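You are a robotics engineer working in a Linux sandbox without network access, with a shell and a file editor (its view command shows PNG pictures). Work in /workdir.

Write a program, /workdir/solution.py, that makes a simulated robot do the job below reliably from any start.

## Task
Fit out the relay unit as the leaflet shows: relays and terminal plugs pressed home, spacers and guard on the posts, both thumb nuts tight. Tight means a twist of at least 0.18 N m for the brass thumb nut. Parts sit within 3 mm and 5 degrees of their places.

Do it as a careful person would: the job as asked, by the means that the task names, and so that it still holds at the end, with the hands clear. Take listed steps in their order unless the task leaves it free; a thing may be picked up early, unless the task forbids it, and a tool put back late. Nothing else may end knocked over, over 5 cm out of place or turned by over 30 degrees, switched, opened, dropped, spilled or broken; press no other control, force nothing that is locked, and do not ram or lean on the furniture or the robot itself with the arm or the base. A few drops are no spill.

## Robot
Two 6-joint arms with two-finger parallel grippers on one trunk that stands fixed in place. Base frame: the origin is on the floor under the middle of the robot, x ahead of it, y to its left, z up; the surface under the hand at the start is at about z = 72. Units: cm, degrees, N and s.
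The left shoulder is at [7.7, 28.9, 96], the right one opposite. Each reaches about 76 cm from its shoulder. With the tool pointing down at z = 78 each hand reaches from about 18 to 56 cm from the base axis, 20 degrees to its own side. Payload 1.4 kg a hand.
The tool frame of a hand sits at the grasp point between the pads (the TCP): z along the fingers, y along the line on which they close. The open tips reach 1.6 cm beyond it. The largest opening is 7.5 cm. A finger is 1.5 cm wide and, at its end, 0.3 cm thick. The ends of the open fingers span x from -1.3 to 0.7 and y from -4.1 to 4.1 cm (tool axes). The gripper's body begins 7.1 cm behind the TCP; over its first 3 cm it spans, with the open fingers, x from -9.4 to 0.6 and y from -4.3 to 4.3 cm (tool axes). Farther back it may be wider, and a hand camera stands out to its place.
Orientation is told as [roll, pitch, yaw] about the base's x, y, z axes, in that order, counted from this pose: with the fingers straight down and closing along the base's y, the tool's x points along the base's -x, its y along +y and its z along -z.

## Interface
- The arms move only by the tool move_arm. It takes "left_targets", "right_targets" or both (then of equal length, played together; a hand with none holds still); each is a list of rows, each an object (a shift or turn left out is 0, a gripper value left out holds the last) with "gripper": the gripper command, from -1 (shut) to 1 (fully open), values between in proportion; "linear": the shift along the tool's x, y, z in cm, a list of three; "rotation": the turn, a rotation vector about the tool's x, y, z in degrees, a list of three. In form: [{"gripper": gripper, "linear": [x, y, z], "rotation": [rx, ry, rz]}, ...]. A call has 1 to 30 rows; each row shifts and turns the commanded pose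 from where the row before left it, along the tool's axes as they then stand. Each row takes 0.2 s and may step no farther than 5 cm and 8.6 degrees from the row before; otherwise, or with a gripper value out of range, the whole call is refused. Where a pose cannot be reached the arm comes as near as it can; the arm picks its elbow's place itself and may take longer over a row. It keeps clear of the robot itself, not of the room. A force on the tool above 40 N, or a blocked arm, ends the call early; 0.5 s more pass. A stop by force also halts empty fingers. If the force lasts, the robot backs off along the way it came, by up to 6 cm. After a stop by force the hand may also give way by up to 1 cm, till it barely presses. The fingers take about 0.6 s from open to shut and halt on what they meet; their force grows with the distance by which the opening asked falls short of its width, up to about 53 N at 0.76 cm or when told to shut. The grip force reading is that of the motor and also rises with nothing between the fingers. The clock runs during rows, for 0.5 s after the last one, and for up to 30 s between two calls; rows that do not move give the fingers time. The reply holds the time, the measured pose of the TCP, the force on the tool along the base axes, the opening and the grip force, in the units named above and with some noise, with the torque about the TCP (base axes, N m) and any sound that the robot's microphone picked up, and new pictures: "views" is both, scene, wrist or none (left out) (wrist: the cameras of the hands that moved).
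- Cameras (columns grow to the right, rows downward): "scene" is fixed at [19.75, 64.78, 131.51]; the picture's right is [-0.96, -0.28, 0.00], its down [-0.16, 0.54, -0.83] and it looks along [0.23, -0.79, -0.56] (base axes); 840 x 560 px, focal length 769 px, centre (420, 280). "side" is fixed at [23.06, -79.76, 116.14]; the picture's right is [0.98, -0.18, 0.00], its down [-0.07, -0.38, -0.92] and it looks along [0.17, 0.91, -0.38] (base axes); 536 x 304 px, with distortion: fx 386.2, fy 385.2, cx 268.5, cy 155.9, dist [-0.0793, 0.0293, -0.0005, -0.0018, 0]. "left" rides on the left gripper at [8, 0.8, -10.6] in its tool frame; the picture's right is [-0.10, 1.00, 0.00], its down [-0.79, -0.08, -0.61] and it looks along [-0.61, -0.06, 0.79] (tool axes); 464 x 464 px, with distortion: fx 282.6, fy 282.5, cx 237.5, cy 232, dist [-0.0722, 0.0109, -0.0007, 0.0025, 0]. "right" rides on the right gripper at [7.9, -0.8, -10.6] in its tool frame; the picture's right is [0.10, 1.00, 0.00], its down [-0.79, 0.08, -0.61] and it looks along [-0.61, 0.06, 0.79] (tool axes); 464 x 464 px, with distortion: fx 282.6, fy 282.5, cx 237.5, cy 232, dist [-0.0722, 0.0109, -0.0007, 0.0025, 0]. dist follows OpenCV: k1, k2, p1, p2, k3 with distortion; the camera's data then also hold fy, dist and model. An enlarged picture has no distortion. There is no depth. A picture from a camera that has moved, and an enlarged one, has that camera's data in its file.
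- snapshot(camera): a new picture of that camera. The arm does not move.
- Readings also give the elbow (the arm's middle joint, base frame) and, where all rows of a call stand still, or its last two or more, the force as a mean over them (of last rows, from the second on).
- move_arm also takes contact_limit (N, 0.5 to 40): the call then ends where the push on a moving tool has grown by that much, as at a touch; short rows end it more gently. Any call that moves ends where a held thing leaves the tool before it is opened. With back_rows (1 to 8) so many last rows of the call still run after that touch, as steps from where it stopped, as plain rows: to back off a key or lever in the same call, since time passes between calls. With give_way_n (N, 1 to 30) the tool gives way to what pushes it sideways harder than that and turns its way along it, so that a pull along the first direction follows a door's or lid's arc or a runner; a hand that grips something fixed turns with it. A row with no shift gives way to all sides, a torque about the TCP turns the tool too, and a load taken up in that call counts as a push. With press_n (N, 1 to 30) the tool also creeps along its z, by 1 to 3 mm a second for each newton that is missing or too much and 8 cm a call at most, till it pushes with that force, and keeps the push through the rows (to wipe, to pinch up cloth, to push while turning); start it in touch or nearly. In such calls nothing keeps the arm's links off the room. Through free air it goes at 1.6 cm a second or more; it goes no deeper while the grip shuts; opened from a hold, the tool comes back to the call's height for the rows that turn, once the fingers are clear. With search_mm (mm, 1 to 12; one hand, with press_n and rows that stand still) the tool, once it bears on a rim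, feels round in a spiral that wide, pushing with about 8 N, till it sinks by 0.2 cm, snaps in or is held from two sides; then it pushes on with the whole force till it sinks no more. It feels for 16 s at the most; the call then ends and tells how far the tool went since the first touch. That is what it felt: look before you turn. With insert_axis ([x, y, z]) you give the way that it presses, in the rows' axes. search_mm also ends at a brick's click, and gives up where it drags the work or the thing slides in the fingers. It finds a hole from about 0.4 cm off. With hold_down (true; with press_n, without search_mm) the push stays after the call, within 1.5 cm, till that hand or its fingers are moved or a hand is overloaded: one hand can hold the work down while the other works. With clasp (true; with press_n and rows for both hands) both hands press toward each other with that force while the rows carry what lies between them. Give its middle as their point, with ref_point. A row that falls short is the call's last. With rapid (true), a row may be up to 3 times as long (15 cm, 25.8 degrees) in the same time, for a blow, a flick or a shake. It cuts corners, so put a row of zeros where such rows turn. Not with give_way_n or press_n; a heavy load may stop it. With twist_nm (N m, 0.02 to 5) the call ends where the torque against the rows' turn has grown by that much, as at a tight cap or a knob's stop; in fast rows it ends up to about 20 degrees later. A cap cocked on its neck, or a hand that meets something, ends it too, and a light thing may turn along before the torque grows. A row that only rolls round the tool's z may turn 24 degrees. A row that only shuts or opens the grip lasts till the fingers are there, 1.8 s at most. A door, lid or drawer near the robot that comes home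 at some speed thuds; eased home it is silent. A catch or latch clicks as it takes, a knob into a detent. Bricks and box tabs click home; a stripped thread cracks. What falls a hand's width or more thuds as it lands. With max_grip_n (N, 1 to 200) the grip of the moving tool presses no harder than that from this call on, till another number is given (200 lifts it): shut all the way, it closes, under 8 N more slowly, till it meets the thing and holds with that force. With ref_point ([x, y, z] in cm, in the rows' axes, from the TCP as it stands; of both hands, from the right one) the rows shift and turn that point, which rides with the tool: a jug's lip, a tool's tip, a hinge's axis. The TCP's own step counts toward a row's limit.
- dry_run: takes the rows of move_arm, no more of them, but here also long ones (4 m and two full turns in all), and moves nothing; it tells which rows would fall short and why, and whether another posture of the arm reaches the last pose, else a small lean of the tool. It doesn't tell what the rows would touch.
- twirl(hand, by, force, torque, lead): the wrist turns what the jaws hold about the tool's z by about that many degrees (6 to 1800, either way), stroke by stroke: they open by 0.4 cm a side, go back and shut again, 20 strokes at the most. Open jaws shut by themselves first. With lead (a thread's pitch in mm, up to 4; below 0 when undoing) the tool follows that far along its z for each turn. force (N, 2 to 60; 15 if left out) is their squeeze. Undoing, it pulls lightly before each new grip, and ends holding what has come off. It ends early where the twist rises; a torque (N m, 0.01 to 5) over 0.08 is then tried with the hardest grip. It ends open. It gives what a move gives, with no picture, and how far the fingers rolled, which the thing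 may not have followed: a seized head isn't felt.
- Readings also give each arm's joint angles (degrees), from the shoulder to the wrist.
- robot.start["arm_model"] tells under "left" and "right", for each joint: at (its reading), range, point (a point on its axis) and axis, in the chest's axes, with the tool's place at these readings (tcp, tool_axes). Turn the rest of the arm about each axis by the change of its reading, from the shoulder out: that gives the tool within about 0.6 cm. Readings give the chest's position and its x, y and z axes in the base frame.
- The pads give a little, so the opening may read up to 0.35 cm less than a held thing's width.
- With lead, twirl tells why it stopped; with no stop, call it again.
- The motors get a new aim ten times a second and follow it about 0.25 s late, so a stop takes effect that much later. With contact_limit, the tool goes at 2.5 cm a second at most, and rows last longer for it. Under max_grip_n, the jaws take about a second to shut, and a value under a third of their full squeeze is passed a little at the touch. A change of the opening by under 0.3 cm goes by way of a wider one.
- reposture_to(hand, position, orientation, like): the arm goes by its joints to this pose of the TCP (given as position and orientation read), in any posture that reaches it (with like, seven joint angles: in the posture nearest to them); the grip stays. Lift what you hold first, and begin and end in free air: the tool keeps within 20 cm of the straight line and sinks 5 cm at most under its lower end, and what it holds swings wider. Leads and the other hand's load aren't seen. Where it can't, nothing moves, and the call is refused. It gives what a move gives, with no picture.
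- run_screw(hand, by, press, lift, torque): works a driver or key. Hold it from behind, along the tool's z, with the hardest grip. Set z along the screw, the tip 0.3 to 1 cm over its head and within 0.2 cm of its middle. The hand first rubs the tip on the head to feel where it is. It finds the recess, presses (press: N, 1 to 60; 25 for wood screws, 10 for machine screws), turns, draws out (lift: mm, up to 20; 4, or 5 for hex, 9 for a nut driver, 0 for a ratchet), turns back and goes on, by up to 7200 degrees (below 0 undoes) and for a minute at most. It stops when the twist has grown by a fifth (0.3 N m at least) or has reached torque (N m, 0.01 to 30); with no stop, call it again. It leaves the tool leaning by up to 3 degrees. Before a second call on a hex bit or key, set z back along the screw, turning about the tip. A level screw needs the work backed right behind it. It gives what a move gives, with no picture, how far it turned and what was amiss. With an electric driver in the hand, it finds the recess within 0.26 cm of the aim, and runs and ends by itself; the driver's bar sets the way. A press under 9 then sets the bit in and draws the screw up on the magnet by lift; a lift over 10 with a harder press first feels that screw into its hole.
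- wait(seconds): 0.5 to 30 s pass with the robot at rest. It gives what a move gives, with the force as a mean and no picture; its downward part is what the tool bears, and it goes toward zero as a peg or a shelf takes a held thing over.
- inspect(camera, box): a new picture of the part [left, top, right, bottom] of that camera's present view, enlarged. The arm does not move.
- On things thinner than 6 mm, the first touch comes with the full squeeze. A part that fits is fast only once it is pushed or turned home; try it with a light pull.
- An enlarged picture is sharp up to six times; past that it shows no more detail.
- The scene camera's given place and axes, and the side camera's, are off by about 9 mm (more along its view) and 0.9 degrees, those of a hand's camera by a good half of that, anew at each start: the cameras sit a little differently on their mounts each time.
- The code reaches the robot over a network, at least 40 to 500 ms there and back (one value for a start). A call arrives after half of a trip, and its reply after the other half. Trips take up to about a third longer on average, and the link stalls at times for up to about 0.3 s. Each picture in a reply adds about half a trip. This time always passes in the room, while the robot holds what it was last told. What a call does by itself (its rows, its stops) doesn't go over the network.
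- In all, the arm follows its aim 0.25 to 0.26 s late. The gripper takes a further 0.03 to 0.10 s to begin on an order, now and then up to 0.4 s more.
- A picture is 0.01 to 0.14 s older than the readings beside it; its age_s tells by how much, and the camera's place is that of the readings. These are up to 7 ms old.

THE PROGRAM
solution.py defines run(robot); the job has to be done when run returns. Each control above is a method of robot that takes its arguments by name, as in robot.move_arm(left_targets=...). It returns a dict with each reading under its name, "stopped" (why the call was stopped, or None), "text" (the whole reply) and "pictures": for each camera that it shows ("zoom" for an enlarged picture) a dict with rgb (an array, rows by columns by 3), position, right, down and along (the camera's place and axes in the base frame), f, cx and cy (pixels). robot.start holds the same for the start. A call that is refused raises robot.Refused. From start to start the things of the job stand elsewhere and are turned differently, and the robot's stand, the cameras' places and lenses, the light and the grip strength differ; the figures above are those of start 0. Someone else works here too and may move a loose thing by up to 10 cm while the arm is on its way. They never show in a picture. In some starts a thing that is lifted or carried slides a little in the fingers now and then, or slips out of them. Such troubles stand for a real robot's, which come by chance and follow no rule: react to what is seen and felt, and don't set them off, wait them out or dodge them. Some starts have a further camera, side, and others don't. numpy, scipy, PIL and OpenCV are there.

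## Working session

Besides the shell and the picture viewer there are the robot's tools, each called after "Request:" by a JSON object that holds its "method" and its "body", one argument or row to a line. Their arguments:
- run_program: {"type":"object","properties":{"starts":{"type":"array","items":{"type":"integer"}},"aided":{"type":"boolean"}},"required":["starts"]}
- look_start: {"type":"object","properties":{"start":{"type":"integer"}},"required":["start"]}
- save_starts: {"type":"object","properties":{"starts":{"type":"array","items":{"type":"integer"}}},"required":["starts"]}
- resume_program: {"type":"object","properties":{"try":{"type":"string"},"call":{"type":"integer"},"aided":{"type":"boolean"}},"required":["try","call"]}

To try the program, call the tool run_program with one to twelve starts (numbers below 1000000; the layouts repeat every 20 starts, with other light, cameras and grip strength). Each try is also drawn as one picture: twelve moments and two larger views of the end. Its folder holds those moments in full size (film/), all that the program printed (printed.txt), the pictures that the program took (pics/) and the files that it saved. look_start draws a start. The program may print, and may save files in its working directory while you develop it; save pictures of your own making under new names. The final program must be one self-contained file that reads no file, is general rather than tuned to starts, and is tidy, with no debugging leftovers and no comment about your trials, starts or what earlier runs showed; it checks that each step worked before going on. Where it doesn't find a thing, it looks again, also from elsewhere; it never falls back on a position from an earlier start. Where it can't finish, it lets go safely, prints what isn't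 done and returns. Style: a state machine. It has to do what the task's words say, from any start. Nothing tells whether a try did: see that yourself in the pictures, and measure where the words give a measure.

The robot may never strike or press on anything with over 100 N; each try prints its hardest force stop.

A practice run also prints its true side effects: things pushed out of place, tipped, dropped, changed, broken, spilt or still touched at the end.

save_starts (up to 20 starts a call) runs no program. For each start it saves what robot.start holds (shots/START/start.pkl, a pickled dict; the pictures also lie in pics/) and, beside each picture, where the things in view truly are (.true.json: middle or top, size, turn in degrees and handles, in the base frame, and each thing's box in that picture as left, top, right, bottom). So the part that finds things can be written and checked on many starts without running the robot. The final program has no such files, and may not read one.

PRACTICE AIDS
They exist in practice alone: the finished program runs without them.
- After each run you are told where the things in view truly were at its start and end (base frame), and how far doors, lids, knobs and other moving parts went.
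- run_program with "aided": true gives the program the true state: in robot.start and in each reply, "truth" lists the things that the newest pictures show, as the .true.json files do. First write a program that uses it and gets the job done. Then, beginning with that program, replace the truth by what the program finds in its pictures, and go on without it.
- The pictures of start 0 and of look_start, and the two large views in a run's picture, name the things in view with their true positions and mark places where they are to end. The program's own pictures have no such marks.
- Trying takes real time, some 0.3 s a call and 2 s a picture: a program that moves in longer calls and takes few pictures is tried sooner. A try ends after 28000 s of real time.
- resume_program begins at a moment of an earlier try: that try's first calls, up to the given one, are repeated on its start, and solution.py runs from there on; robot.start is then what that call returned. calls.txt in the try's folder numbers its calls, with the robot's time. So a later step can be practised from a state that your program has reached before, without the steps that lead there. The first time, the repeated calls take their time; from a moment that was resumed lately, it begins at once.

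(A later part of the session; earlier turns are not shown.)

```bash
cd /workdir; ls; wc -l src/* dev/*; cat src/a_geometry.py src/b_models.py
```

```text
dev
pics
runs
shots
solution.py
src
start0
view
     91 src/a_geometry.py
    254 src/b_models.py
    227 src/c_vision.py
    157 src/d_kin.py
    120 src/e_arm.py
     83 src/f_space.py
     90 src/g0_kinds.py
    153 src/g1_bench.py
    161 src/g2_finder.py
     91 src/h_plan.py
    104 src/i_hands.py
      0 dev/__pycache__
     38 dev/a.txt
    273 dev/arm19.pkl
     47 dev/b.txt
     39 dev/ba.py
     15 dev/brd.py
      6 dev/build.py
     19 dev/cal1.py
     21 dev/cal2.py
     25 dev/cal3.py
     28 dev/cal3b.py
     39 dev/cal4.py
     39 dev/cal5.py
     10 dev/col1.py
   1531 dev/core.py
    174 dev/core0.py
     26 dev/dv.py
    131 dev/ef.py
     15 dev/exp1.py
     37 dev/exp2.py
     23 dev/exp3.py
     26 dev/exp4.py
     27 dev/exp5.py
     30 dev/exp6.py
     18 dev/f1.py
     21 dev/f2.py
     65 dev/hook.py
     30 dev/kin.py
      4 dev/mf.py
     14 dev/mont.py
      4 dev/mounts.pkl
     33 dev/mp.py
     21 dev/mu.py
     20 dev/ortho.py
     51 dev/rb.py
     19 dev/sc.py
      8 dev/show.py
     21 dev/sv.py
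     19 dev/t1.py
     21 dev/t10.py
      9 dev/t11.py
     20 dev/t12.py
     15 dev/t13.py
      7 dev/t14.py
     17 dev/t15.py
     21 dev/t16.py
     11 dev/t17.py
      9 dev/t18.py
      8 dev/t19.py
     15 dev/t2.py
      9 dev/t3.py
     14 dev/t4.py
     30 dev/t5.py
      7 dev/t6.py
     11 dev/t7.py
     12 dev/t8.py
     28 dev/t9.py
     28 dev/t9b.py
     16 dev/truth.py
     88 dev/unit.pkl
   4894 total
import cv2
import numpy as np
from scipy.spatial import ConvexHull
from scipy.spatial.transform import Rotation

cv2.setNumThreads(1)

# ------------------------------------------------------------------ geometry
# Lengths are in cm and angles in degrees. A pose is a 4 x 4 matrix; most helpers take stacks of them.

EX, EY, EZ = np.eye(3)
RAD = np.pi / 180
POINTING_DOWN = np.diag([-1.0, 1.0, -1.0])


def norm(v):
    return np.linalg.norm(v, axis=-1)


def unit(v):
    v = np.asarray(v, float)
    return v / np.maximum(norm(v), 1e-12)[..., None]


def rotation(vector):
    vector = np.asarray(vector, float)
    return Rotation.from_rotvec(vector.reshape(-1, 3) * RAD).as_matrix().reshape(vector.shape[:-1] + (3, 3))


def rotation_vector(T):
    R = T[..., :3, :3]
    return Rotation.from_matrix(R.reshape(-1, 3, 3)).as_rotvec().reshape(R.shape[:-1]) / RAD


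def pose(R=np.eye(3), p=(0.0, 0.0, 0.0)):
    R, p = np.asarray(R, float), np.asarray(p, float)
    T = np.zeros(np.broadcast_shapes(R.shape[:-2], p.shape[:-1]) + (4, 4))
    T[..., :3, :3], T[..., :3, 3], T[..., 3, 3] = R, p, 1
    return T


def shift(x=0.0, y=0.0, z=0.0):
    return pose(p=(x, y, z))


def turn(axis, angle):
    return pose(rotation(np.multiply.outer(angle, axis)))


def inverse(T):
    R = np.swapaxes(T[..., :3, :3], -1, -2)
    return pose(R, -(R @ T[..., :3, 3:])[..., 0])


def apply(T, points):
    moved = np.asarray(points) @ np.swapaxes(T[..., :3, :3], -1, -2)
    return moved + (T[..., None, :3, 3] if T.ndim > 2 else T[:3, 3])


def twist(x):
    x = np.asarray(x, float)
    return pose(rotation(x[..., 3:]), x[..., :3])


def untwist(T):
    return np.concatenate([T[..., :3, 3], rotation_vector(T)], -1)


def gap(A, B):
    """Distance and angle between two poses."""
    x = untwist(inverse(A) @ B)
    return norm(x[..., :3]), norm(x[..., 3:])


def between(A, B, count):
    """Poses along the straight way from A to B, without A."""
    return A @ twist(np.outer(np.arange(1, count + 1) / count, untwist(inverse(A) @ B)))


def angle_between(a, b):
    return np.arccos(np.clip((unit(a) * unit(b)).sum(-1), -1, 1)) / RAD


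def swing(a, b):
    """The smallest rotation that takes direction a to direction b."""
    return rotation(unit(np.cross(a, b)) * angle_between(a, b)[..., None])


def tool_pose(position, yaw=0.0, lean=0.0):
    """A tool that points down, leans toward its camera and is turned about the vertical."""
    return pose(rotation(EZ * yaw) @ rotation(-EY * lean) @ POINTING_DOWN, position)


# -------------------------------------------------------------------- shapes

def rectangle(x0, x1, y0, y1, z):
    return np.array([(x0, y0, z), (x1, y0, z), (x1, y1, z), (x0, y1, z)], float)


def circle(x, y, z, radius, corners=16):
    a = np.arange(corners) * 2 * np.pi / corners
    return np.c_[x + radius * np.cos(a), y + radius * np.sin(a), np.full(corners, z)]


def rounded(half_x, half_y, radius, z):
    a = (np.arange(4)[:, None] * 90 + np.linspace(0, 90, 4)).ravel() * RAD
    corners = np.repeat([(1, 1), (-1, 1), (-1, -1), (1, -1)], 4, axis=0) * (half_x - radius, half_y - radius)
    return np.c_[corners + radius * np.c_[np.cos(a), np.sin(a)], np.full(16, z)]


def face_planes(points):
    planes = ConvexHull(points).equations
    return planes[np.unique(planes.round(4), axis=0, return_index=True)[1]]


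def scatter(polygon, count):
    """Evenly spread points on a convex polygon."""
    a, b = polygon[1:-1] - polygon[0], polygon[2:] - polygon[0]
    share = np.r_[0, np.cumsum(norm(np.cross(a, b)) + 1e-12)]
    place = np.interp((np.arange(count) + 0.5) / max(count, 1) * share[-1], share, np.arange(len(share)))
    k, far, side = place.astype(int), np.sqrt(place % 1)[:, None], (np.arange(count)[:, None] * 0.618034 + 0.5) % 1
    return polygon[0] + far * (a[k] * side + b[k] * (1 - side))


def area_vector(polygon):
    return np.cross(polygon, np.roll(polygon, -1, 0)).sum(0) / 2


class Shape:
    """A rigid thing as a camera sees it: edges, coloured spots on its surface, and convex solids."""

    def __init__(self, grain=0.2):
        self.grain = grain
        self.solids, self.lines, self.spots = [], [], []

    def line(self, a, b, left, right, blended=False):
        self.lines.append((a, b, left, right, blended, norm(b - a) / (0.6 * self.grain)))

    def face(self, polygon, normal, colour, weight=1.0, fineness=1.0):
        area = norm(area_vector(polygon))
        if colour and area > 0.01:
            count = max(1, round(area * fineness / self.grain ** 2))
            self.spots += [(p, normal, colour, weight * area / count) for p in scatter(polygon, count)]

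    def loft(self, rings, colour, top=None, smooth=False, blended=(), unseen=()):
        """A convex solid through rings of corners. Smooth sides and blended rings show only as an outline."""
        rings = np.array(rings, float)
        count, centre = rings.shape[1], rings.mean((0, 1))

        def outward(polygon, tint):
            normal = unit(area_vector(polygon))
            normal *= np.sign(normal @ (polygon.mean(0) - centre))
            self.face(polygon, normal, tint)
            return normal

        sides = [[outward(np.array([a[i - 1], a[i], b[i], b[i - 1]]), colour) for i in range(count)]
                 for a, b in zip(rings, rings[1:])]
        normals = [[outward(rings[0], top or colour)] * count] + sides + [[outward(rings[-1], top or colour)] * count]
        for k, ring in enumerate(rings):
            for i in range(count):
                if k not in unseen:
                    self.line(ring[i - 1], ring[i], normals[k][i], normals[k + 1][i], k in blended)
                if k < len(sides):
                    self.line(ring[i], rings[k + 1][i], sides[k][i], sides[k][(i + 1) % count], smooth)
        self.solids.append((rings.reshape(-1, 3), face_planes(rings.reshape(-1, 3))))

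    def block(self, x0, x1, y0, y1, z0, z1, colour, **options):
        self.loft([rectangle(x0, x1, y0, y1, z) for z in (z0, z1)], colour, **options)

    def rod(self, x, y, z0, z1, radius, colour, corners=24, **options):
        self.loft([circle(x, y, z, radius, corners) for z in (z0, z1)], colour, smooth=True, **options)

    def mark(self, polygon, normal, colour, weight=2.0):
        """A flat patch of another colour."""
        polygon = np.array(polygon, float)
        inward = np.cross(area_vector(polygon), np.roll(polygon, -1, 0) - polygon)
        if self.spots:
            offsets = np.array([spot[0] for spot in self.spots])[:, None] - polygon
            covered = ((offsets * inward).sum(-1) > 0).all(1) & (abs(offsets[:, 0] @ normal) < 0.1)
            self.spots = [spot for spot, gone in zip(self.spots, covered) if not gone]
        self.face(polygon, normal, colour, weight, 2)
        for i in range(len(polygon)):
            self.line(polygon[i - 1], polygon[i], normal, normal)

    def finish(self):
        a, b, left, right, blended, length = map(np.array, zip(*self.lines))
        counts = np.maximum(1, np.round(length)).astype(int)
        k = np.repeat(np.arange(len(a)), counts)
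        along = np.concatenate([(np.arange(c) + 0.5) / c for c in counts])[:, None]
        self.edge, self.tangent = a[k] + (b - a)[k] * along, unit(b - a)[k]
        self.edge_normals, self.blended = np.stack([left[k], right[k]]), blended[k]
        self.edge_weight = np.minimum(1, length / counts)[k]
        self.corners = np.concatenate([corners for corners, _ in self.solids] or [self.edge])
        self.bounds = np.array([self.corners.min(0), self.corners.max(0)])
        self.centre, self.radius = self.bounds.mean(0), norm(np.ptp(self.bounds, axis=0)) / 2
        if self.spots:
            spot, normal, colour, area = map(np.array, zip(*self.spots))
            bare = np.flatnonzero(~self.hides(spot + 0.03 * normal, spot + 0.04 * normal))
            bare = np.random.default_rng(0).permutation(bare)
            self.spot, self.spot_normal, self.spot_area = spot[bare], normal[bare], area[bare]
            self.colours, self.spot_colour = np.unique(colour[bare], return_inverse=True)
        return self

    def hides(self, points, eye):
        """Which points have a solid between them and the eye."""
        hidden = np.zeros(len(points), bool)
        for _, planes in self.solids:
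            a = points @ planes[:, :3].T + planes[:, 3] + 0.012
            b = eye @ planes[:, :3].T + planes[:, 3] + 0.012
            t = a / np.where(a == b, 1e-12, a - b)
            enter = np.where(a > 0, np.where(b <= 0, t, 2), 0).max(1)
            hidden |= enter < np.where((a <= 0) & (b > 0), t, 1).min(1)
        return hidden


# ----------------------------------------------------------- the job's things
# The work frame has its origin in the middle of the circuit board's top, x away from the robot and z up.
# A part's frame has its origin in the middle of the face it is seated on, and the work frame's axes once fitted.

TABLE_Z, BOARD_Z = -1.96, -1.06
TABLE = (-21.2, 27.5, -31.7, 24.2)
BOARD = (-17.17, 6.63, -24.86, 19.86)
SOCKET_X, SOCKET_YS, SOCKET_Z = 1.8, (-3.7, 0.0, 3.7), 1.0
RELAY_PINS = ((-0.8, 0.65), (-0.8, -0.65), (0.8, 0.35), (0.8, -0.35))
HEADER_X, HEADER_PITCH, HEADER_Z = -2.89, 0.875, 0.77
HEADERS = {'orange': (5.0, 2), 'green': (0.5, 3), 'blue': (-4.6, 4)}
POST_X, POST_YS, POST_Z = 1.8, (-6.8, 6.8), 6.6
SPACER_HEIGHT, GUARD_THICKNESS, NUT_HEIGHT = 4.9, 0.3, 1.3
LEAFLET_WIDTH, LEAFLET_TOP = 42.0, np.array([13.6, 0.0, 29.0])


def header_offsets(ways):
    return (np.arange(ways) - (ways - 1) / 2) * HEADER_PITCH


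def unit_shape(board=False):
    """The bare relay unit, alone or where it first stands on its wooden board."""
    s = Shape(1.2)
    if board:
        s.block(*BOARD, TABLE_Z, BOARD_Z, None, unseen=(0,))
        s.face(rectangle(*BOARD, BOARD_Z), EZ, 'wood', 0.15, 0.25)
    s.grain = 0.45
    s.block(-5.28, 5.28, -8.48, 8.48, BOARD_Z, -0.58, None)
    s.block(-4.8, 4.8, -8.0, 8.0, -0.16, 0.0, None, unseen=(0,))
    s.face(rectangle(-4.8, 4.8, -8.0, 8.0, 0.0), EZ, 'circuit', 1.0, 0.5)
    for y in SOCKET_YS:
        s.block(SOCKET_X - 1.4, SOCKET_X + 1.4, y - 1.1, y + 1.1, 0.0, SOCKET_Z, 'dark')
    for colour, (y, ways) in HEADERS.items():
        half = ways * HEADER_PITCH / 2 + 0.38
        s.mark(rectangle(HEADER_X - 0.97, HEADER_X + 0.97, y - half, y + half, 0.0), EZ, colour)
        for offset in header_offsets(ways):
            s.rod(HEADER_X, y + offset, 0.1, HEADER_Z, 0.13, None, 12, unseen=(0, 1))
    for y in POST_YS:
        s.rod(POST_X, y, 0.0, POST_Z - 0.25, 0.3, None, unseen=(0, 1))
        for x in (-4.09, 4.09):
            s.mark(circle(x, 7.29 * np.sign(y), 0.06, 0.355), EZ, None)
    return s.finish()


def relay_shape():
    s, height, radius = Shape(), 3.42, 0.12
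    s.block(-1.35, 1.35, -1.05, 1.05, 0.0, 0.36, 'dark')
    rings = [rounded(1.35 - radius * (1 - c), 1.05 - radius * (1 - c), radius * max(c, 0.05), height - radius * (1 - up))
             for c, up in ((1, 0), (0.866, 0.5), (0.5, 0.866), (0, 1))]
    s.loft([rounded(1.35, 1.05, radius, 0.36)] + rings, 'yellow', smooth=True, blended=(1, 2, 3, 4), unseen=(0,))
    s.mark(rectangle(-0.6, 1.22, -0.86, 0.86, height), EZ, 'pale', 1.0)
    s.mark(rectangle(-1.22, -0.73, -0.39, 0.39, height + 0.06), EZ, 'red', 4.0)
    for x, y in RELAY_PINS:
        s.loft([circle(x, y, z, r, 12) for z, r in ((0, 0.13), (-0.6, 0.13), (-0.7, 0.05))], None,
               smooth=True, blended=(1, 2), unseen=(0,))
    return s.finish()


def plug_shape(colour):
    s, ways = Shape(0.17), HEADERS[colour][1]
    half = ways * HEADER_PITCH / 2 + 0.15
    s.block(-0.75, 0.75, -half, half, 0.0, 2.0, colour)
    for y in header_offsets(ways):
        s.mark(circle(0, y, 2.035, 0.266), EZ, 'grey', 3.0)
        s.mark([(-0.75, y + side, z) for side, z in ((-0.25, 1.08), (0.25, 1.08), (0.25, 1.65), (-0.25, 1.65))],
               -EX, 'black', 3.0)
    return s.finish()


def spacer_shape():
    s = Shape(0.17)
    s.rod(0, 0, 0, SPACER_HEIGHT, 0.7, 'pale')
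    for z, normal in ((0, -EZ), (SPACER_HEIGHT, EZ)):
        s.mark(circle(0, 0, z, 0.335), normal, None)
    return s.finish()


def nut_shape():
    s = Shape(0.17)
    s.rod(0, 0, 0, 0.4, 0.7, 'tarnish', unseen=(1,))
    s.rod(0, 0, 0.4, NUT_HEIGHT, 1.3, 'tarnish', 12, top='brass')
    for z, normal in ((0, -EZ), (NUT_HEIGHT, EZ)):
        s.mark(circle(0, 0, z, 0.335), normal, None)
    return s.finish()


def guard_shape():
    s = Shape(0.4)
    s.block(-1.9, 1.9, -8.0, 8.0, 0.0, GUARD_THICKNESS, None, top='metal')
    for x in (-1.9, 1.7):
        s.block(x, x + 0.2, -5.7, 5.7, -0.8, 0.0, None, unseen=(1,))
    for y in POST_YS:
        s.mark(circle(0, y, GUARD_THICKNESS, 0.38, 24), EZ, None)
    return s.finish()


def leaflet_shape():
    """The leaflet's panel and the table round its foot, from the middle of its lower edge."""
    s, half = Shape(0.7), LEAFLET_WIDTH / 2
    up = unit(LEAFLET_TOP)
    normal = np.cross(up, EY)
    s.face(np.array([-half * EY, half * EY, half * EY + up, up - half * EY]), normal, 'pale', 0.5)
    s.face(rectangle(-1, 0, -half, half, 0), EZ, 'table', 0.5)
    s.line(-half * EY, half * EY, normal, normal)
    for side in (-1, 1):
        end, inside = side * half * EY, side * (half - 1.5) * EY
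        s.face(np.array([end, inside, inside + 4 * up, end + 4 * up]), normal, 'pale', 3.0, 4)
        s.face(rectangle(0, 4, side * half, side * (half + 1.5), 0), EZ, 'table', 3.0, 4)
        s.line(end, end + 20 * up, normal, normal)
    front = np.array([top + side * half * EY for top in (0 * up, LEAFLET_TOP) for side in (-1, 1)])
    corners = np.r_[front, front - 0.4 * normal]
    s.solids.append((corners, face_planes(corners)))
    return s.finish()


def finger_shape(opening):
    """Both fingers in the tool frame, with the edges that the hand's camera sees against the background."""
    outline = np.array([(0.58, 2.154, -4.5), (0.561, 0.762, -1.1), (0.58, 0.274, 1.6), (0.58, 0, 1.6),
                        (-0.555, 0.009, 1.6), (-2.0, 0.022, 0), (-3.87, 0.153, -2)])
    tip = np.r_[outline[1:6], [(0.58, 0, -1.1), (-0.555, 0.274, 1.6), (-2.0, 0.5, 0), (-3.0, 0, -1.1), (-3.0, 0.76, -1.1)]]
    root = np.r_[tip[tip[:, 2] == -1.1], rectangle(-6.5, 0.58, 0, 2.154, -4.5), rectangle(-9.4, 0.58, 0, 2.4, -5.8)]
    s = Shape(0.25)
    for side in (-1, 1):
        line, *solids = ((points + EY * opening / 2) * (1, side, 1) for points in (outline, tip, root))
        for a, b in zip(line, line[1:]):
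            s.line(a, b, EX, EX)
        s.solids += [(corners, face_planes(corners)) for corners in solids]
    body = np.r_[rectangle(-9.4, 0.7, -6.2, 6.2, -5.8), rectangle(-9.4, 0.7, -6.2, 6.2, -10)]
    s.solids.append((body, face_planes(body)))
    return s.finish()wc: dev/__pycache__: Is a directory
```

```bash
cd /workdir; cat src/c_vision.py src/d_kin.py src/e_arm.py
```

```text
# -------------------------------------------------------------------- vision

def above(x, level, width):
    return np.clip((x - level) / width, -1, 1)


def below(x, level, width):
    return np.clip((level - x) / width, -1, 1)


def all_of(*tests):
    return np.minimum.reduce(tests)


# Each colour is a test, from -1 to 1, on log(red / green), log(blue / green) and the log brightness,
# all relative to the gripper's grey.
COLOURS = {
    'yellow': lambda r, b, v: all_of(below(b, -0.55, 0.12), below(r + 0.1 * b, 0.22, 0.06), above(r, -0.15, 0.1)),
    'brass': lambda r, b, v: all_of(below(b, -0.48, 0.08), below(r + 0.3 * b, 0.14, 0.06), above(r, -0.1, 0.1)),
    'tarnish': lambda r, b, v: np.maximum(COLOURS['brass'](r, b, v), np.minimum(below(v, 0.3, 0.3), below(b, 0, 0.1)) * 0.5),
    'orange': lambda r, b, v: all_of(above(r + 0.2 * b, 0.25, 0.07), below(b, -0.1, 0.1)),
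    'red': lambda r, b, v: all_of(above(r, 0.35, 0.15), above(b + 0.5 * r, -0.1, 0.1)),
    'green': lambda r, b, v: all_of(below(r, -0.3, 0.12), below(b - 0.36 * r, -0.04, 0.06)),
    'circuit': lambda r, b, v: all_of(below(r, -0.14, 0.08), below(b, 0.0, 0.06)),
    'blue': lambda r, b, v: all_of(above(b + 0.2 * r, 0.215, 0.035), below(r, -0.1, 0.1)),
    'wood': lambda r, b, v: all_of(below(b, -0.14, 0.08), above(b, -0.55, 0.1), above(r, -0.03, 0.06), below(r, 0.3, 0.06)),
    'table': lambda r, b, v: all_of(above(b, 0.1, 0.05), below(r, -0.14, 0.06), below(b + 0.2 * r, 0.215, 0.035)),
    'pale': lambda r, b, v: all_of(below(np.hypot(r, b), 0.16, 0.06), above(v, 0.25, 0.2)),
    'metal': lambda r, b, v: all_of(below(np.hypot(r + 0.03, b - 0.04), 0.19, 0.06), above(v, 0.1, 0.2)),
    'grey': lambda r, b, v: below(np.hypot(r, b), 0.27, 0.1),
    'dark': lambda r, b, v: all_of(below(v, 0.3, 0.25), below(np.hypot(r, b), 0.35, 0.15)),
    'black': lambda r, b, v: all_of(below(v, 0.0, 0.3), below(np.hypot(r, b), 0.35, 0.12)),
}


def log_colour(rgb):
    return np.log(rgb.astype(np.float32) + 12)


class View:
    """An undistorted picture with its camera's pose and a depth map of what is known to be in the way."""

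    COARSE = 4

    def __init__(self, picture, T, grey):
        self.rgb, self.T, self.grey = picture['rgb'], T, grey
        self.f, self.c = picture['f'], np.array([picture['cx'], picture['cy']]) - 0.5
        self.size = np.array(self.rgb.shape[1::-1])
        self.cover = np.zeros(self.size[::-1] // self.COARSE + 1, np.float32)
        self.masks, self.tone = {}, None

    def project(self, points):
        """Pixels for points in the camera's frame."""
        return points[..., :2] * (self.f / np.maximum(points[..., 2:], 0.1)) + self.c

    def pixels(self, points):
        return self.project(apply(inverse(self.T), points))

    def rays(self, pixels):
        flat = (np.asarray(pixels, float) - self.c) / self.f
        return np.concatenate([flat, np.ones(flat.shape[:-1] + (1,))], -1)

    def at_height(self, pixels, z):
        rays = self.rays(pixels) @ self.T[:3, :3].T
        return self.T[:3, 3] + rays * ((z - self.T[2, 3]) / np.minimum(rays[..., 2], -1e-3))[..., None]

    def obstruct(self, shape, T):
        """Notes that a shape hides what lies behind it."""
        M = inverse(self.T) @ T
        for corners, planes in shape.solids:
            X = apply(M, corners)
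            if X[:, 2].max() < 1:
                continue
            cells = self.project(X) / self.COARSE
            (u0, v0), (u1, v1) = np.clip([cells.min(0) - 2, cells.max(0) + 2], 0, self.cover.shape[::-1]).astype(int)
            if u1 > u0 and v1 > v0:
                rays = self.rays((np.stack(np.meshgrid(np.arange(u0, u1), np.arange(v0, v1)), -1) + 0.5) * self.COARSE)
                normals = planes[:, :3] @ M[:3, :3].T
                slope = rays @ normals.T
                depth = (normals @ M[:3, 3] - planes[:, 3] + 0.06) / np.where(slope == 0, 1e-9, slope)
                enter, leave = np.where(slope < 0, depth, 0.1).max(-1), np.where(slope >= 0, depth, 1e3).min(-1)
                patch = self.cover[v0:v1, u0:u1]
                patch[:] = np.maximum(patch, np.where(enter < leave, 1 / enter, 0))

    def keep_to_table(self):
        """Leaves in sight only what has nothing but the bare table or board behind it."""
        rows, columns = self.cover.shape
        pixels = (np.stack(np.meshgrid(np.arange(columns), np.arange(rows)), -1) + 0.5) * self.COARSE
        x, y, _ = np.moveaxis(self.at_height(pixels, TABLE_Z), -1, 0)
        other = (self.cover > 0) | (x < TABLE[0]) | (x > TABLE[1]) | (y < TABLE[2]) | (y > TABLE[3])
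        self.cover[cv2.dilate(other.astype(np.uint8), cv2.getStructuringElement(cv2.MORPH_CROSS, (3, 3))) > 0] = 1

    def shows(self, points, border=4):
        """Pixels of points in the camera's frame, and which of them are in the picture and not covered."""
        u = self.project(points)
        inside = np.clip(u, border, self.size - 1 - border)
        cell = (inside * (1 / self.COARSE)).astype(int)
        free = self.cover[cell[..., 1], cell[..., 0]] * (points[..., 2] - 0.25) < 1
        return inside, free & (inside[..., 0] == u[..., 0]) & (inside[..., 1] == u[..., 1]) & (points[..., 2] > 1)

    def mask(self, colour):
        """A colour's test for every other pixel."""
        if colour not in self.masks:
            small = cv2.resize(self.rgb, None, fx=0.5, fy=0.5, interpolation=cv2.INTER_AREA)
            red, green, blue = np.moveaxis(log_colour(small) - self.grey, -1, 0)
            test = COLOURS[colour](red - green, blue - green, np.maximum(np.maximum(red, green), blue))
            self.masks[colour] = cv2.GaussianBlur(test.astype(np.float32), (0, 0), 0.6).astype(np.float16)
        return self.masks[colour]

    def edges_near(self, u, across, reach):
        """The offset and the strength of the likeliest edge along short lines through the pixels u."""
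        steps = np.arange(-reach - 2, reach + 2.01, 0.5)
        grid = u[:, None] + steps[:, None] * across[:, None]
        along = (across[:, ::-1] * (-1.2, 1.2))[:, None]
        if self.tone is None:
            self.tone = np.sqrt(self.rgb.astype(np.float32) + 8) * 16
        profile = sum(cv2.remap(self.tone, (grid + k * along).astype(np.float32), None, cv2.INTER_LINEAR,
                                borderMode=cv2.BORDER_REPLICATE) for k in (-1, 0, 1))
        slope = norm(profile[:, 4:] + profile[:, 3:-1] - profile[:, 1:-3] - profile[:, :-4]) / 9
        before, here, after, steps = slope[:, :-2], slope[:, 1:-1], slope[:, 2:], steps[3:-3]
        merit = np.minimum(here, 14 + 0.15 * here) * np.exp(-(steps / reach) ** 2) * ((here >= before) & (here > after))
        best = np.arange(len(u)), merit.argmax(1)
        a, b, c = before[best], here[best], after[best]
        offset = steps[best[1]] + 0.5 * np.clip(0.5 * (a - c) / np.minimum(a - 2 * b + c, -1e-6), -1, 1)
        return offset, np.clip((b - 2.5) / 10, 0, 1) * (merit[best] > 0)


def spread(T, pivot, axes, shifts, turns):
    """Own-frame twists of a pose: one for each shift along and turn about the given axes through the pivot."""
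    axes = T[:3, :3].T @ axes
    lever = np.cross(apply(inverse(T), pivot), axes.T).T * RAD
    return np.block([[axes, lever], [np.zeros((3, 3)), axes]]) * np.r_[shifts, turns]


def colour_match(shape, views, poses, count=None):
    """For each pose, how much of the pictures its colours explain, and how much of them it covers."""
    spots, normals = shape.spot[:count], shape.spot_normal[:count]
    area = shape.spot_area[:count] * len(shape.spot) / len(spots)
    explained = covered = 0
    for view in views:
        M = inverse(view.T) @ poses
        X, eye = apply(M, spots), inverse(M)[..., :3, 3]
        u, seen = view.shows(X, 1)
        facing = np.maximum(eye @ normals.T - (spots * normals).sum(1), 0)
        size = area * facing * seen / np.maximum(X[..., 2], 1) ** 3
        u = (u * 0.5).astype(int)
        masks = np.stack([view.mask(colour) for colour in shape.colours])
        explained = explained + (size * masks[shape.spot_colour[:count], u[..., 1], u[..., 0]]).sum(-1)
        covered = covered + size.sum(-1)
    return explained, covered


def anneal(shape, views, starts, twists, rounds=6, tries=60, count=250, step=1.0):
    """Moves each start by random mixes of its twists to where the colours match best."""
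    random = np.random.default_rng(1)
    starts, twists = np.asarray(starts), np.asarray(twists)
    mean = np.zeros((len(starts), 1, 6))
    scale = np.tile(np.eye(6) * step, (len(starts), 1, 1))
    worth = 0.004 * colour_match(shape, views, starts, count)[1].mean()
    for _ in range(rounds):
        z = mean + random.normal(size=(len(starts), tries, 6)) @ scale
        z[:, :1] = mean
        poses = starts[:, None] @ twist(z @ np.swapaxes(twists, 1, 2))
        merit = np.array([colour_match(shape, views, row, count)[0] for row in poses]) - worth * (z * z).sum(-1)
        order = np.argsort(-merit, axis=1)
        elite = np.take_along_axis(z, order[:, :max(6, tries // 7), None], 1) - mean
        variance = np.swapaxes(elite, 1, 2) @ elite / elite.shape[1]
        mean = mean + elite.mean(1, keepdims=True)
        scale = np.swapaxes(np.linalg.cholesky(0.6 * variance + 0.25 * np.swapaxes(scale, 1, 2) @ scale), 1, 2)
    best = np.arange(len(starts)), order[:, 0]
    return poses[best], merit[best]


class Fit:
    """A pose that lays a shape's edges on those in the pictures, near a prior pose with the given twists."""

    def __init__(self, shape, views, start, prior, twists, reaches=(7, 4, 3, 2.5)):
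        self.T, self.support, self.seen, self.information = start, 0.0, 0, np.zeros((6, 6))
        whiten = np.linalg.inv(twists)
        for reach in reaches:
            pairs = [pair for pair in (self.pair(shape, view, reach) for view in views) if pair]
            if not pairs:
                break
            points, normals, offsets, strength, share = map(np.concatenate, zip(*pairs))
            for k in range(4):
                miss = (apply(self.T, points) * normals).sum(1) - offsets
                own = normals @ self.T[:3, :3]
                J = np.c_[own, np.cross(points, own) * RAD]
                weight = share * strength / (1 + (miss * (3 + k) / reach) ** 2) ** 2
                weight *= 4 / max(1, share.sum() / 40)
                self.information = J.T @ (J * weight[:, None])
                pull = J.T @ (weight * miss) + whiten.T @ whiten @ untwist(inverse(prior) @ self.T)
                self.T = self.T @ twist(-np.linalg.solve(self.information + whiten.T @ whiten, pull))
            self.seen = share.sum()
            self.support = (share * strength * (abs(miss) < 1.2)).sum() / self.seen
        self.surprise = norm(whiten @ untwist(inverse(prior) @ self.T))
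        self.explained, self.covered = colour_match(shape, views, self.T) if shape.spots else (0.0, 0.0)
        self.match = self.explained / max(self.covered, 1e-9)

    def pair(self, shape, view, reach):
        """Edge points, each with the plane through the camera on which it was seen, scaled to pixels."""
        M = inverse(view.T) @ self.T
        eye = inverse(M)[:3, 3]
        a, b = (shape.edge_normals * unit(eye - shape.edge)).sum(-1)
        sharp = (np.maximum(a, b) > 0.12) & ((np.minimum(a, b) > 0.06) | (np.minimum(a, b) < 0))
        X = apply(M, shape.edge)
        u, seen = view.shows(X)
        k = np.flatnonzero(seen & np.where(shape.blended, a * b < 0, sharp))
        k = k[~shape.hides(shape.edge[k], eye)]
        if len(k) < 6:
            return None
        along = unit(view.project(X[k] + 0.01 * shape.tangent[k] @ M[:3, :3].T) - u[k])
        across = along[:, ::-1] * (-1, 1)
        offset, strength = view.edges_near(u[k], across, reach)
        line = np.c_[across * view.f, -((u[k] - view.c) * across).sum(1) - offset]
        normals = line / X[k, 2:] @ view.T[:3, :3].T
        return shape.edge[k], normals, normals @ view.T[:3, 3], strength, shape.edge_weight[k]


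def refit(shape, views, prior, twists, rounds=6, tries=80):
    """The best fit near a prior pose: by edges alone, or after a search by colour."""
    starts = [prior, anneal(shape, views, [prior], [twists], rounds, tries, 400)[0][0]]
    fits = [Fit(shape, views, start, prior, twists) for start in starts]
    scale = max(max(fit.covered for fit in fits), 1e-9)
    return max(fits, key=lambda fit: fit.support + fit.explained / scale - 0.004 * fit.surprise ** 2)


# ---------------------------------------------------------------- kinematics

class Kinematics:
    """Closed-form kinematics in the joints azimuth, shoulder, elbow, wrist pitch, wrist yaw and roll."""

    MASSES = (1.5, 1.0, 0.45, 0.4, 0.7)

    def __init__(self, start, side):
        model = start['arm_model'][side]
        real = [0, 1, 3, 4, 5, 6]
        chest = np.array(start['chest position'])
        points, axes = np.array(model['point'])[real] + chest, unit(np.array(model['axis'])[real])
        tool = pose(Rotation.from_matrix(np.array(model['tool_axes']).T).as_matrix(), model['tcp'] + chest)
        wrist = points[5] + axes[5] * ((points[4] - points[5]) @ axes[5])
        self.base = np.r_[points[0, :2], points[1, 2]]
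        self.offset = norm(points[1] - self.base)
        self.links = norm(np.diff([points[1], points[2], points[3], wrist], axis=0))
        self.wrist = apply(inverse(tool), wrist)
        signs = np.array([axes[0, 2], -1, 1, 1, 1, 1])
        limits = (np.array(model['range'])[real] - np.array(model['at'])[real, None]) * signs[:, None]
        limits = np.sort(limits, axis=1) + self.joints(tool)[:, None]
        limits[2, 0] = 0
        limits[4:] = np.outer(np.ptp(limits[4:], axis=1) / 2, (-1, 1))
        self.low, self.high = limits.T

    def joints(self, T):
        """Joint angles for tool poses; the elbow angle is negative where a pose is too far."""
        upper, fore, hand = self.links
        R = T[..., :3, :3]
        wrist = T[..., :3, 3] + R @ self.wrist - self.base
        azimuth = np.arctan2(wrist[..., 1], wrist[..., 0])
        c, s = np.cos(azimuth)[..., None], np.sin(azimuth)[..., None]
        out, across, up = c * R[..., 0, :] + s * R[..., 1, :], c * R[..., 1, :] - s * R[..., 0, :], R[..., 2, :]
        pitch = np.arctan2(out[..., 2], -up[..., 2])
        ahead = np.cos(pitch)[..., None] * out + np.sin(pitch)[..., None] * up
        r = norm(wrist[..., :2]) - self.offset - hand * np.sin(pitch)
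        h = wrist[..., 2] + hand * np.cos(pitch)
        cosine = (r * r + h * h - upper ** 2 - fore ** 2) / (2 * upper * fore)
        elbow = np.where(cosine < 1, np.arccos(np.clip(cosine, -1, 1)), 1 - cosine)
        shoulder = np.arctan2(h, r) + np.arctan2(fore * np.sin(elbow), upper + fore * np.cos(elbow))
        return np.stack([azimuth, shoulder, elbow, shoulder - elbow - pitch, np.arcsin(np.clip(across[..., 2], -1, 1)),
                         np.arctan2(ahead[..., 1], -ahead[..., 0])], -1) / RAD

    def chain(self, q):
        """The tool pose, and a point and the axis of each joint."""
        azimuth, shoulder, elbow, wrist, yaw, roll = np.moveaxis(np.asarray(q) * RAD, -1, 0)[..., None]
        out, across = np.cos(azimuth) * EX + np.sin(azimuth) * EY, np.cos(azimuth) * EY - np.sin(azimuth) * EX
        pitch = shoulder - elbow - wrist
        along, ahead = np.sin(pitch) * out - np.cos(pitch) * EZ, np.cos(pitch) * out + np.sin(pitch) * EZ
        p1 = self.base + self.offset * out
        p2 = p1 + self.links[0] * (np.cos(shoulder) * out + np.sin(shoulder) * EZ)
        p3 = p2 + self.links[1] * (np.cos(shoulder - elbow) * out + np.sin(shoulder - elbow) * EZ)
        p4 = p3 + self.links[2] * along
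        z, side = np.cos(yaw) * along + np.sin(yaw) * across, np.cos(yaw) * across - np.sin(yaw) * along
        R = np.stack([np.sin(roll) * side - np.cos(roll) * ahead, np.cos(roll) * side + np.sin(roll) * ahead, z], -1)
        points = np.stack([self.base + 0 * out, p1, p2, p3, p4, p4], -2)
        axes = np.stack([EZ + 0 * out, -across, across, across, ahead, z], -2)
        return pose(R, p4 - R @ self.wrist), points, axes

    def tool(self, q):
        return self.chain(q)[0]

    def jacobian(self, q):
        """Shift and turn of the tool, in base axes, for a degree of each joint."""
        T, points, axes = self.chain(q)
        return np.r_[np.cross(axes, T[:3, 3] - points).T * RAD, axes.T]

    def load(self, q):
        """Torque of the arm's own weight on each joint (N m)."""
        T, points, axes = self.chain(q)
        hand = T[..., :3, 3] + T[..., :3, :3] @ (-3, 0, -9)
        ends = np.concatenate([points[..., 1:, :], hand[..., None, :]], -2)
        centres = (ends[..., :-1, :] + ends[..., 1:, :]) / 2
        centres[..., -1, :] = hand
        borne = np.triu(np.ones((6, 6)))[:, 1:] * self.MASSES
        lever = borne @ centres - borne.sum(1)[:, None] * points
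        return (np.cross(lever, -0.0981 * EZ) * axes).sum(-1)

    def room(self, q):
        """How far the nearest joint is from its limit."""
        return np.minimum(q - self.low, self.high - q).min(-1)


class Calibration:
    """Where the tool and its camera truly are in the work frame, learnt from sightings of the unit.

    The parameters are joint offsets, the joints' sag under load, the pose of the arm's base and that of the hand.
    """

    USUAL = np.r_[-0.1, 0.7, 0, 0, 0.4, 0.2, 0, 0.066, 0.196, 0.5, 0, 0, 0, 0, -0.68, -0.26, -0.97, 0, 0, 0, -0.3, -0.45, 0, 0]
    SIGMA = np.r_[0.4, 0.25, 0.3, 2, 2, 2.5, 0.01, 0.02, 0.04, 0.25, 0.5, 0.01, 4, 4, 0.3, 0.3, 0.25, 0.5, 0.4, 0.4, 0.7, [0.5] * 3]

    def __init__(self, kinematics, mount):
        self.kinematics, self.mount = kinematics, mount
        self.origin = np.array([48.0, -3.0, 73.96])
        self.sigma = self.SIGMA.copy()
        self.x, self.covariance = self.USUAL, np.diag(self.sigma ** 2)
        self.sightings = []

    def frame(self, x):
        base = self.kinematics.base
        return pose(p=base - self.origin) @ twist(x[12:18]) @ pose(p=-base)

    def bend(self, q, x):
        return x[:6] + x[6:12] * self.kinematics.load(q)

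    def hand(self, x):
        return self.mount @ twist(x[18:]) @ inverse(self.mount)

    def tool(self, q, x=None):
        x = self.x if x is None else x
        return self.frame(x) @ self.kinematics.tool(q + self.bend(q, x)) @ self.hand(x)

    def camera(self, q, x=None):
        return self.tool(q, x) @ self.mount

    def joints(self, T):
        """The joint readings at which the tool is at T."""
        q = self.kinematics.joints(inverse(self.frame(self.x)) @ T @ inverse(self.hand(self.x)))
        return q - self.bend(q - self.bend(q, self.x), self.x)

    def slopes(self, q):
        """How the unit seems to shift and turn with each parameter."""
        camera = self.camera(q)
        return np.stack([untwist(camera @ inverse(self.camera(q, self.x + step))) / 1e-3
                         for step in np.eye(24) * 1e-3], -1)

    def slack(self, q):
        """Covariance of what the parameters cannot explain."""
        twists = spread(np.eye(4), self.tool(q)[:3, 3], np.eye(3), [0.07] * 3, [0.15] * 3)
        return twists @ twists.T

    def doubt(self, q):
        """Twists by which the unit may seem to be off in a picture taken at q."""
        J = self.slopes(q)
        return np.linalg.cholesky(J @ self.covariance @ J.T + self.slack(q))

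    def add(self, q, camera, information):
        noise = np.linalg.inv(3 * information + 1e-3 * np.eye(6)) + self.slack(q)
        self.sightings.append((q, camera, np.linalg.inv(np.linalg.cholesky(noise))))
        self.solve()

    def solve(self):
        q, cameras, whiten = map(np.array, zip(*self.sightings))
        for k in range(3):
            miss = (whiten @ untwist(self.camera(q) @ inverse(cameras))[..., None])[..., 0]
            trust = 1 / (1 + (miss ** 2).sum(1) / 20) if k else np.ones(len(q))
            J = whiten @ self.slopes(q)
            self.covariance = np.linalg.inv(np.einsum('n,nij,nik', trust, J, J) + np.diag(self.sigma ** -2))
            pull = np.einsum('n,nij,ni', trust, J, miss) + (self.USUAL - self.x) / self.sigma ** 2
            self.x = self.x + self.covariance @ pull

    def fix_mount(self, mount):
        self.mount, self.sigma[18:] = mount, (0.07, 0.08, 0.12, 0.15, 0.1, 0.2)
        self.solve()


# ---------------------------------------------------------------------- arms

class Setback(Exception):
    """A step did not work out; the job goes on from a fresh look."""


class Arm:
    """One arm with its gripper and camera. Poses are true poses in the work frame."""

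    FRICTION = np.array([0.12, 0.3, 0.08, 0.08, 0.15, 0.12])
    OPEN = 7.5

    def __init__(self, robot, side):
        self.robot, self.side, self.sign = robot, side, 1 if side == 'left' else -1
        self.kinematics = Kinematics(robot.start, side)
        self.note(robot.start)
        self.goal, self.lead = self.q, np.zeros(6)
        picture = robot.start['pictures'][side]
        axes = Rotation.from_matrix(np.array([picture['right'], picture['down'], picture['along']]).T)
        mount = inverse(self.kinematics.tool(self.q)) @ pose(axes.as_matrix(), picture['position'])
        self.calibration = Calibration(self.kinematics, mount)
        self.lens = View(picture, np.eye(4), None)
        self.grey = np.median(log_colour(picture['rgb'][400:460, 150:310]), axis=(0, 1))

    def note(self, reply):
        self.reply = reply
        R = Rotation.from_euler('xyz', reply[self.side + '_orientation'], degrees=True).as_matrix()
        self.q = self.kinematics.joints(pose(R @ POINTING_DOWN, reply[self.side + '_position']))
        self.width = reply[self.side + '_gripper_width']

    @property
    def tool(self):
        return self.calibration.tool(self.q)

    def reach(self, T):
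        """Degrees to spare on the joint that is nearest to its limit at these poses."""
        return self.kinematics.room(self.calibration.joints(T) - (0, 0, 12, 0, 0, 0))

    def send(self, rows, **options):
        self.heard = ''
        for first in range(0, len(rows), 30):
            self.note(self.robot.move_arm(**{self.side + '_targets': rows[first:first + 30]}, **options))
            self.heard += ' '.join(line for line in self.reply['text'].splitlines() if line.startswith('heard'))
            if self.reply['stopped'] or 'out of reach' in self.reply['text']:
                self.goal, self.lead = self.q, np.zeros(6)
                return False
        return True

    def follow(self, path, opening=None, trust=0.5, **options):
        """Goes through joint readings, a row each, aiming ahead of every joint by its friction.

        That share of the miss which is trusted to last is made up for in the next move.
        """
        aim, rows = self.kinematics.tool(self.goal + self.lead), []
        for q in path:
            step, self.goal = q - self.goal, q
            self.lead = self.lead + np.minimum(1, abs(step) / 0.15) * (np.sign(step) * self.FRICTION - self.lead)
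            move = untwist(inverse(aim) @ self.kinematics.tool(q + self.lead))
            aim = aim @ twist(move)
            rows.append({'linear': move[:3].tolist(), 'rotation': move[3:].tolist()})
        if opening is not None:
            rows[0]['gripper'] = self.grip_command(opening)
        arrived = self.send(rows, **options)
        self.goal = self.goal + trust * (self.q - self.goal)
        return arrived

    def joint_way(self, start, end, pace=2.6):
        """Joint readings, a row apart, straight through joint space."""
        poses = self.kinematics.tool(np.linspace(start, end, 21))
        distance, angle = gap(poses[:-1], poses[1:])
        count = int(20 * max(distance.max() / pace, angle.max() / 7)) + 1
        return np.linspace(start, end, count + 1)[1:]

    def move(self, T, pace=1.0, **options):
        """Goes straight to a pose, easing into it."""
        start = self.calibration.tool(self.goal)
        distance, angle = gap(start, T)
        count = int(max(distance / pace, angle / 5)) + 3
        share = np.interp(np.arange(1, count + 1), (0, count - 2, count - 1, count), (0, count - 2, count - 1.45, count - 1.25))
        path = start @ twist(np.outer(share / share[-1], untwist(inverse(start) @ T)))
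        return self.follow(self.calibration.joints(path), **options)

    def grip_command(self, opening):
        return float(np.clip(2 * opening / self.OPEN - 1, -1, 1))

    def grip(self, opening, **options):
        self.send([{'gripper': self.grip_command(opening)}], **options)

    def look(self, point=None, radius=None):
        """A picture of the camera's whole view, or of the ball with this radius round a point."""
        camera, size = self.calibration.camera(self.q), self.lens.size
        box = [0, 0, *size]
        if point is not None:
            X = apply(inverse(camera), point)
            half = int(np.clip(self.lens.f * radius * norm(X) / max(X[2], 1) ** 2, size.min() / 12, size.min() / 2))
            u = self.lens.project(X) - self.lens.c
            u = self.lens.c + u / (1 + 0.065 * (u @ u) / self.lens.f ** 2)
            u = np.clip(u, half, size - half).astype(int)
            box = [*(u - half), *(u + half)]
        picture = self.robot.inspect(camera=self.side, box=[int(edge) for edge in box])['pictures']['zoom']
        view = View(picture, camera, self.grey)
        view.obstruct(finger_shape(self.width), self.tool)
        return view

    def find_mount(self, views):
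        """Measures the camera's place on the hand from the outline of the open fingers."""
        mean = np.minimum([view.rgb for view in views], 2 * np.exp(self.grey)).mean(0).astype(np.uint8)
        view = View({'rgb': mean, 'f': views[0].f, 'cx': views[0].c[0] + 0.5, 'cy': views[0].c[1] + 0.5},
                    self.calibration.mount, self.grey)
        fingers = finger_shape(self.width)
        fingers.solids = []
        twists = spread(np.eye(4), view.T[:3, 3], view.T[:3, :3], (0.4, 0.4, 0.8), [0.5] * 3)
        starts = twist(np.random.default_rng(0).normal(size=(24, 6)) @ twists.T)
        fit = max((Fit(fingers, [view], start, np.eye(4), twists, (20, 12, 7, 4, 3)) for start in starts),
                  key=lambda fit: fit.support)
        if fit.support > 0.7:
            self.calibration.fix_mount(inverse(fit.T) @ view.T)
        return fit.support > 0.7
```

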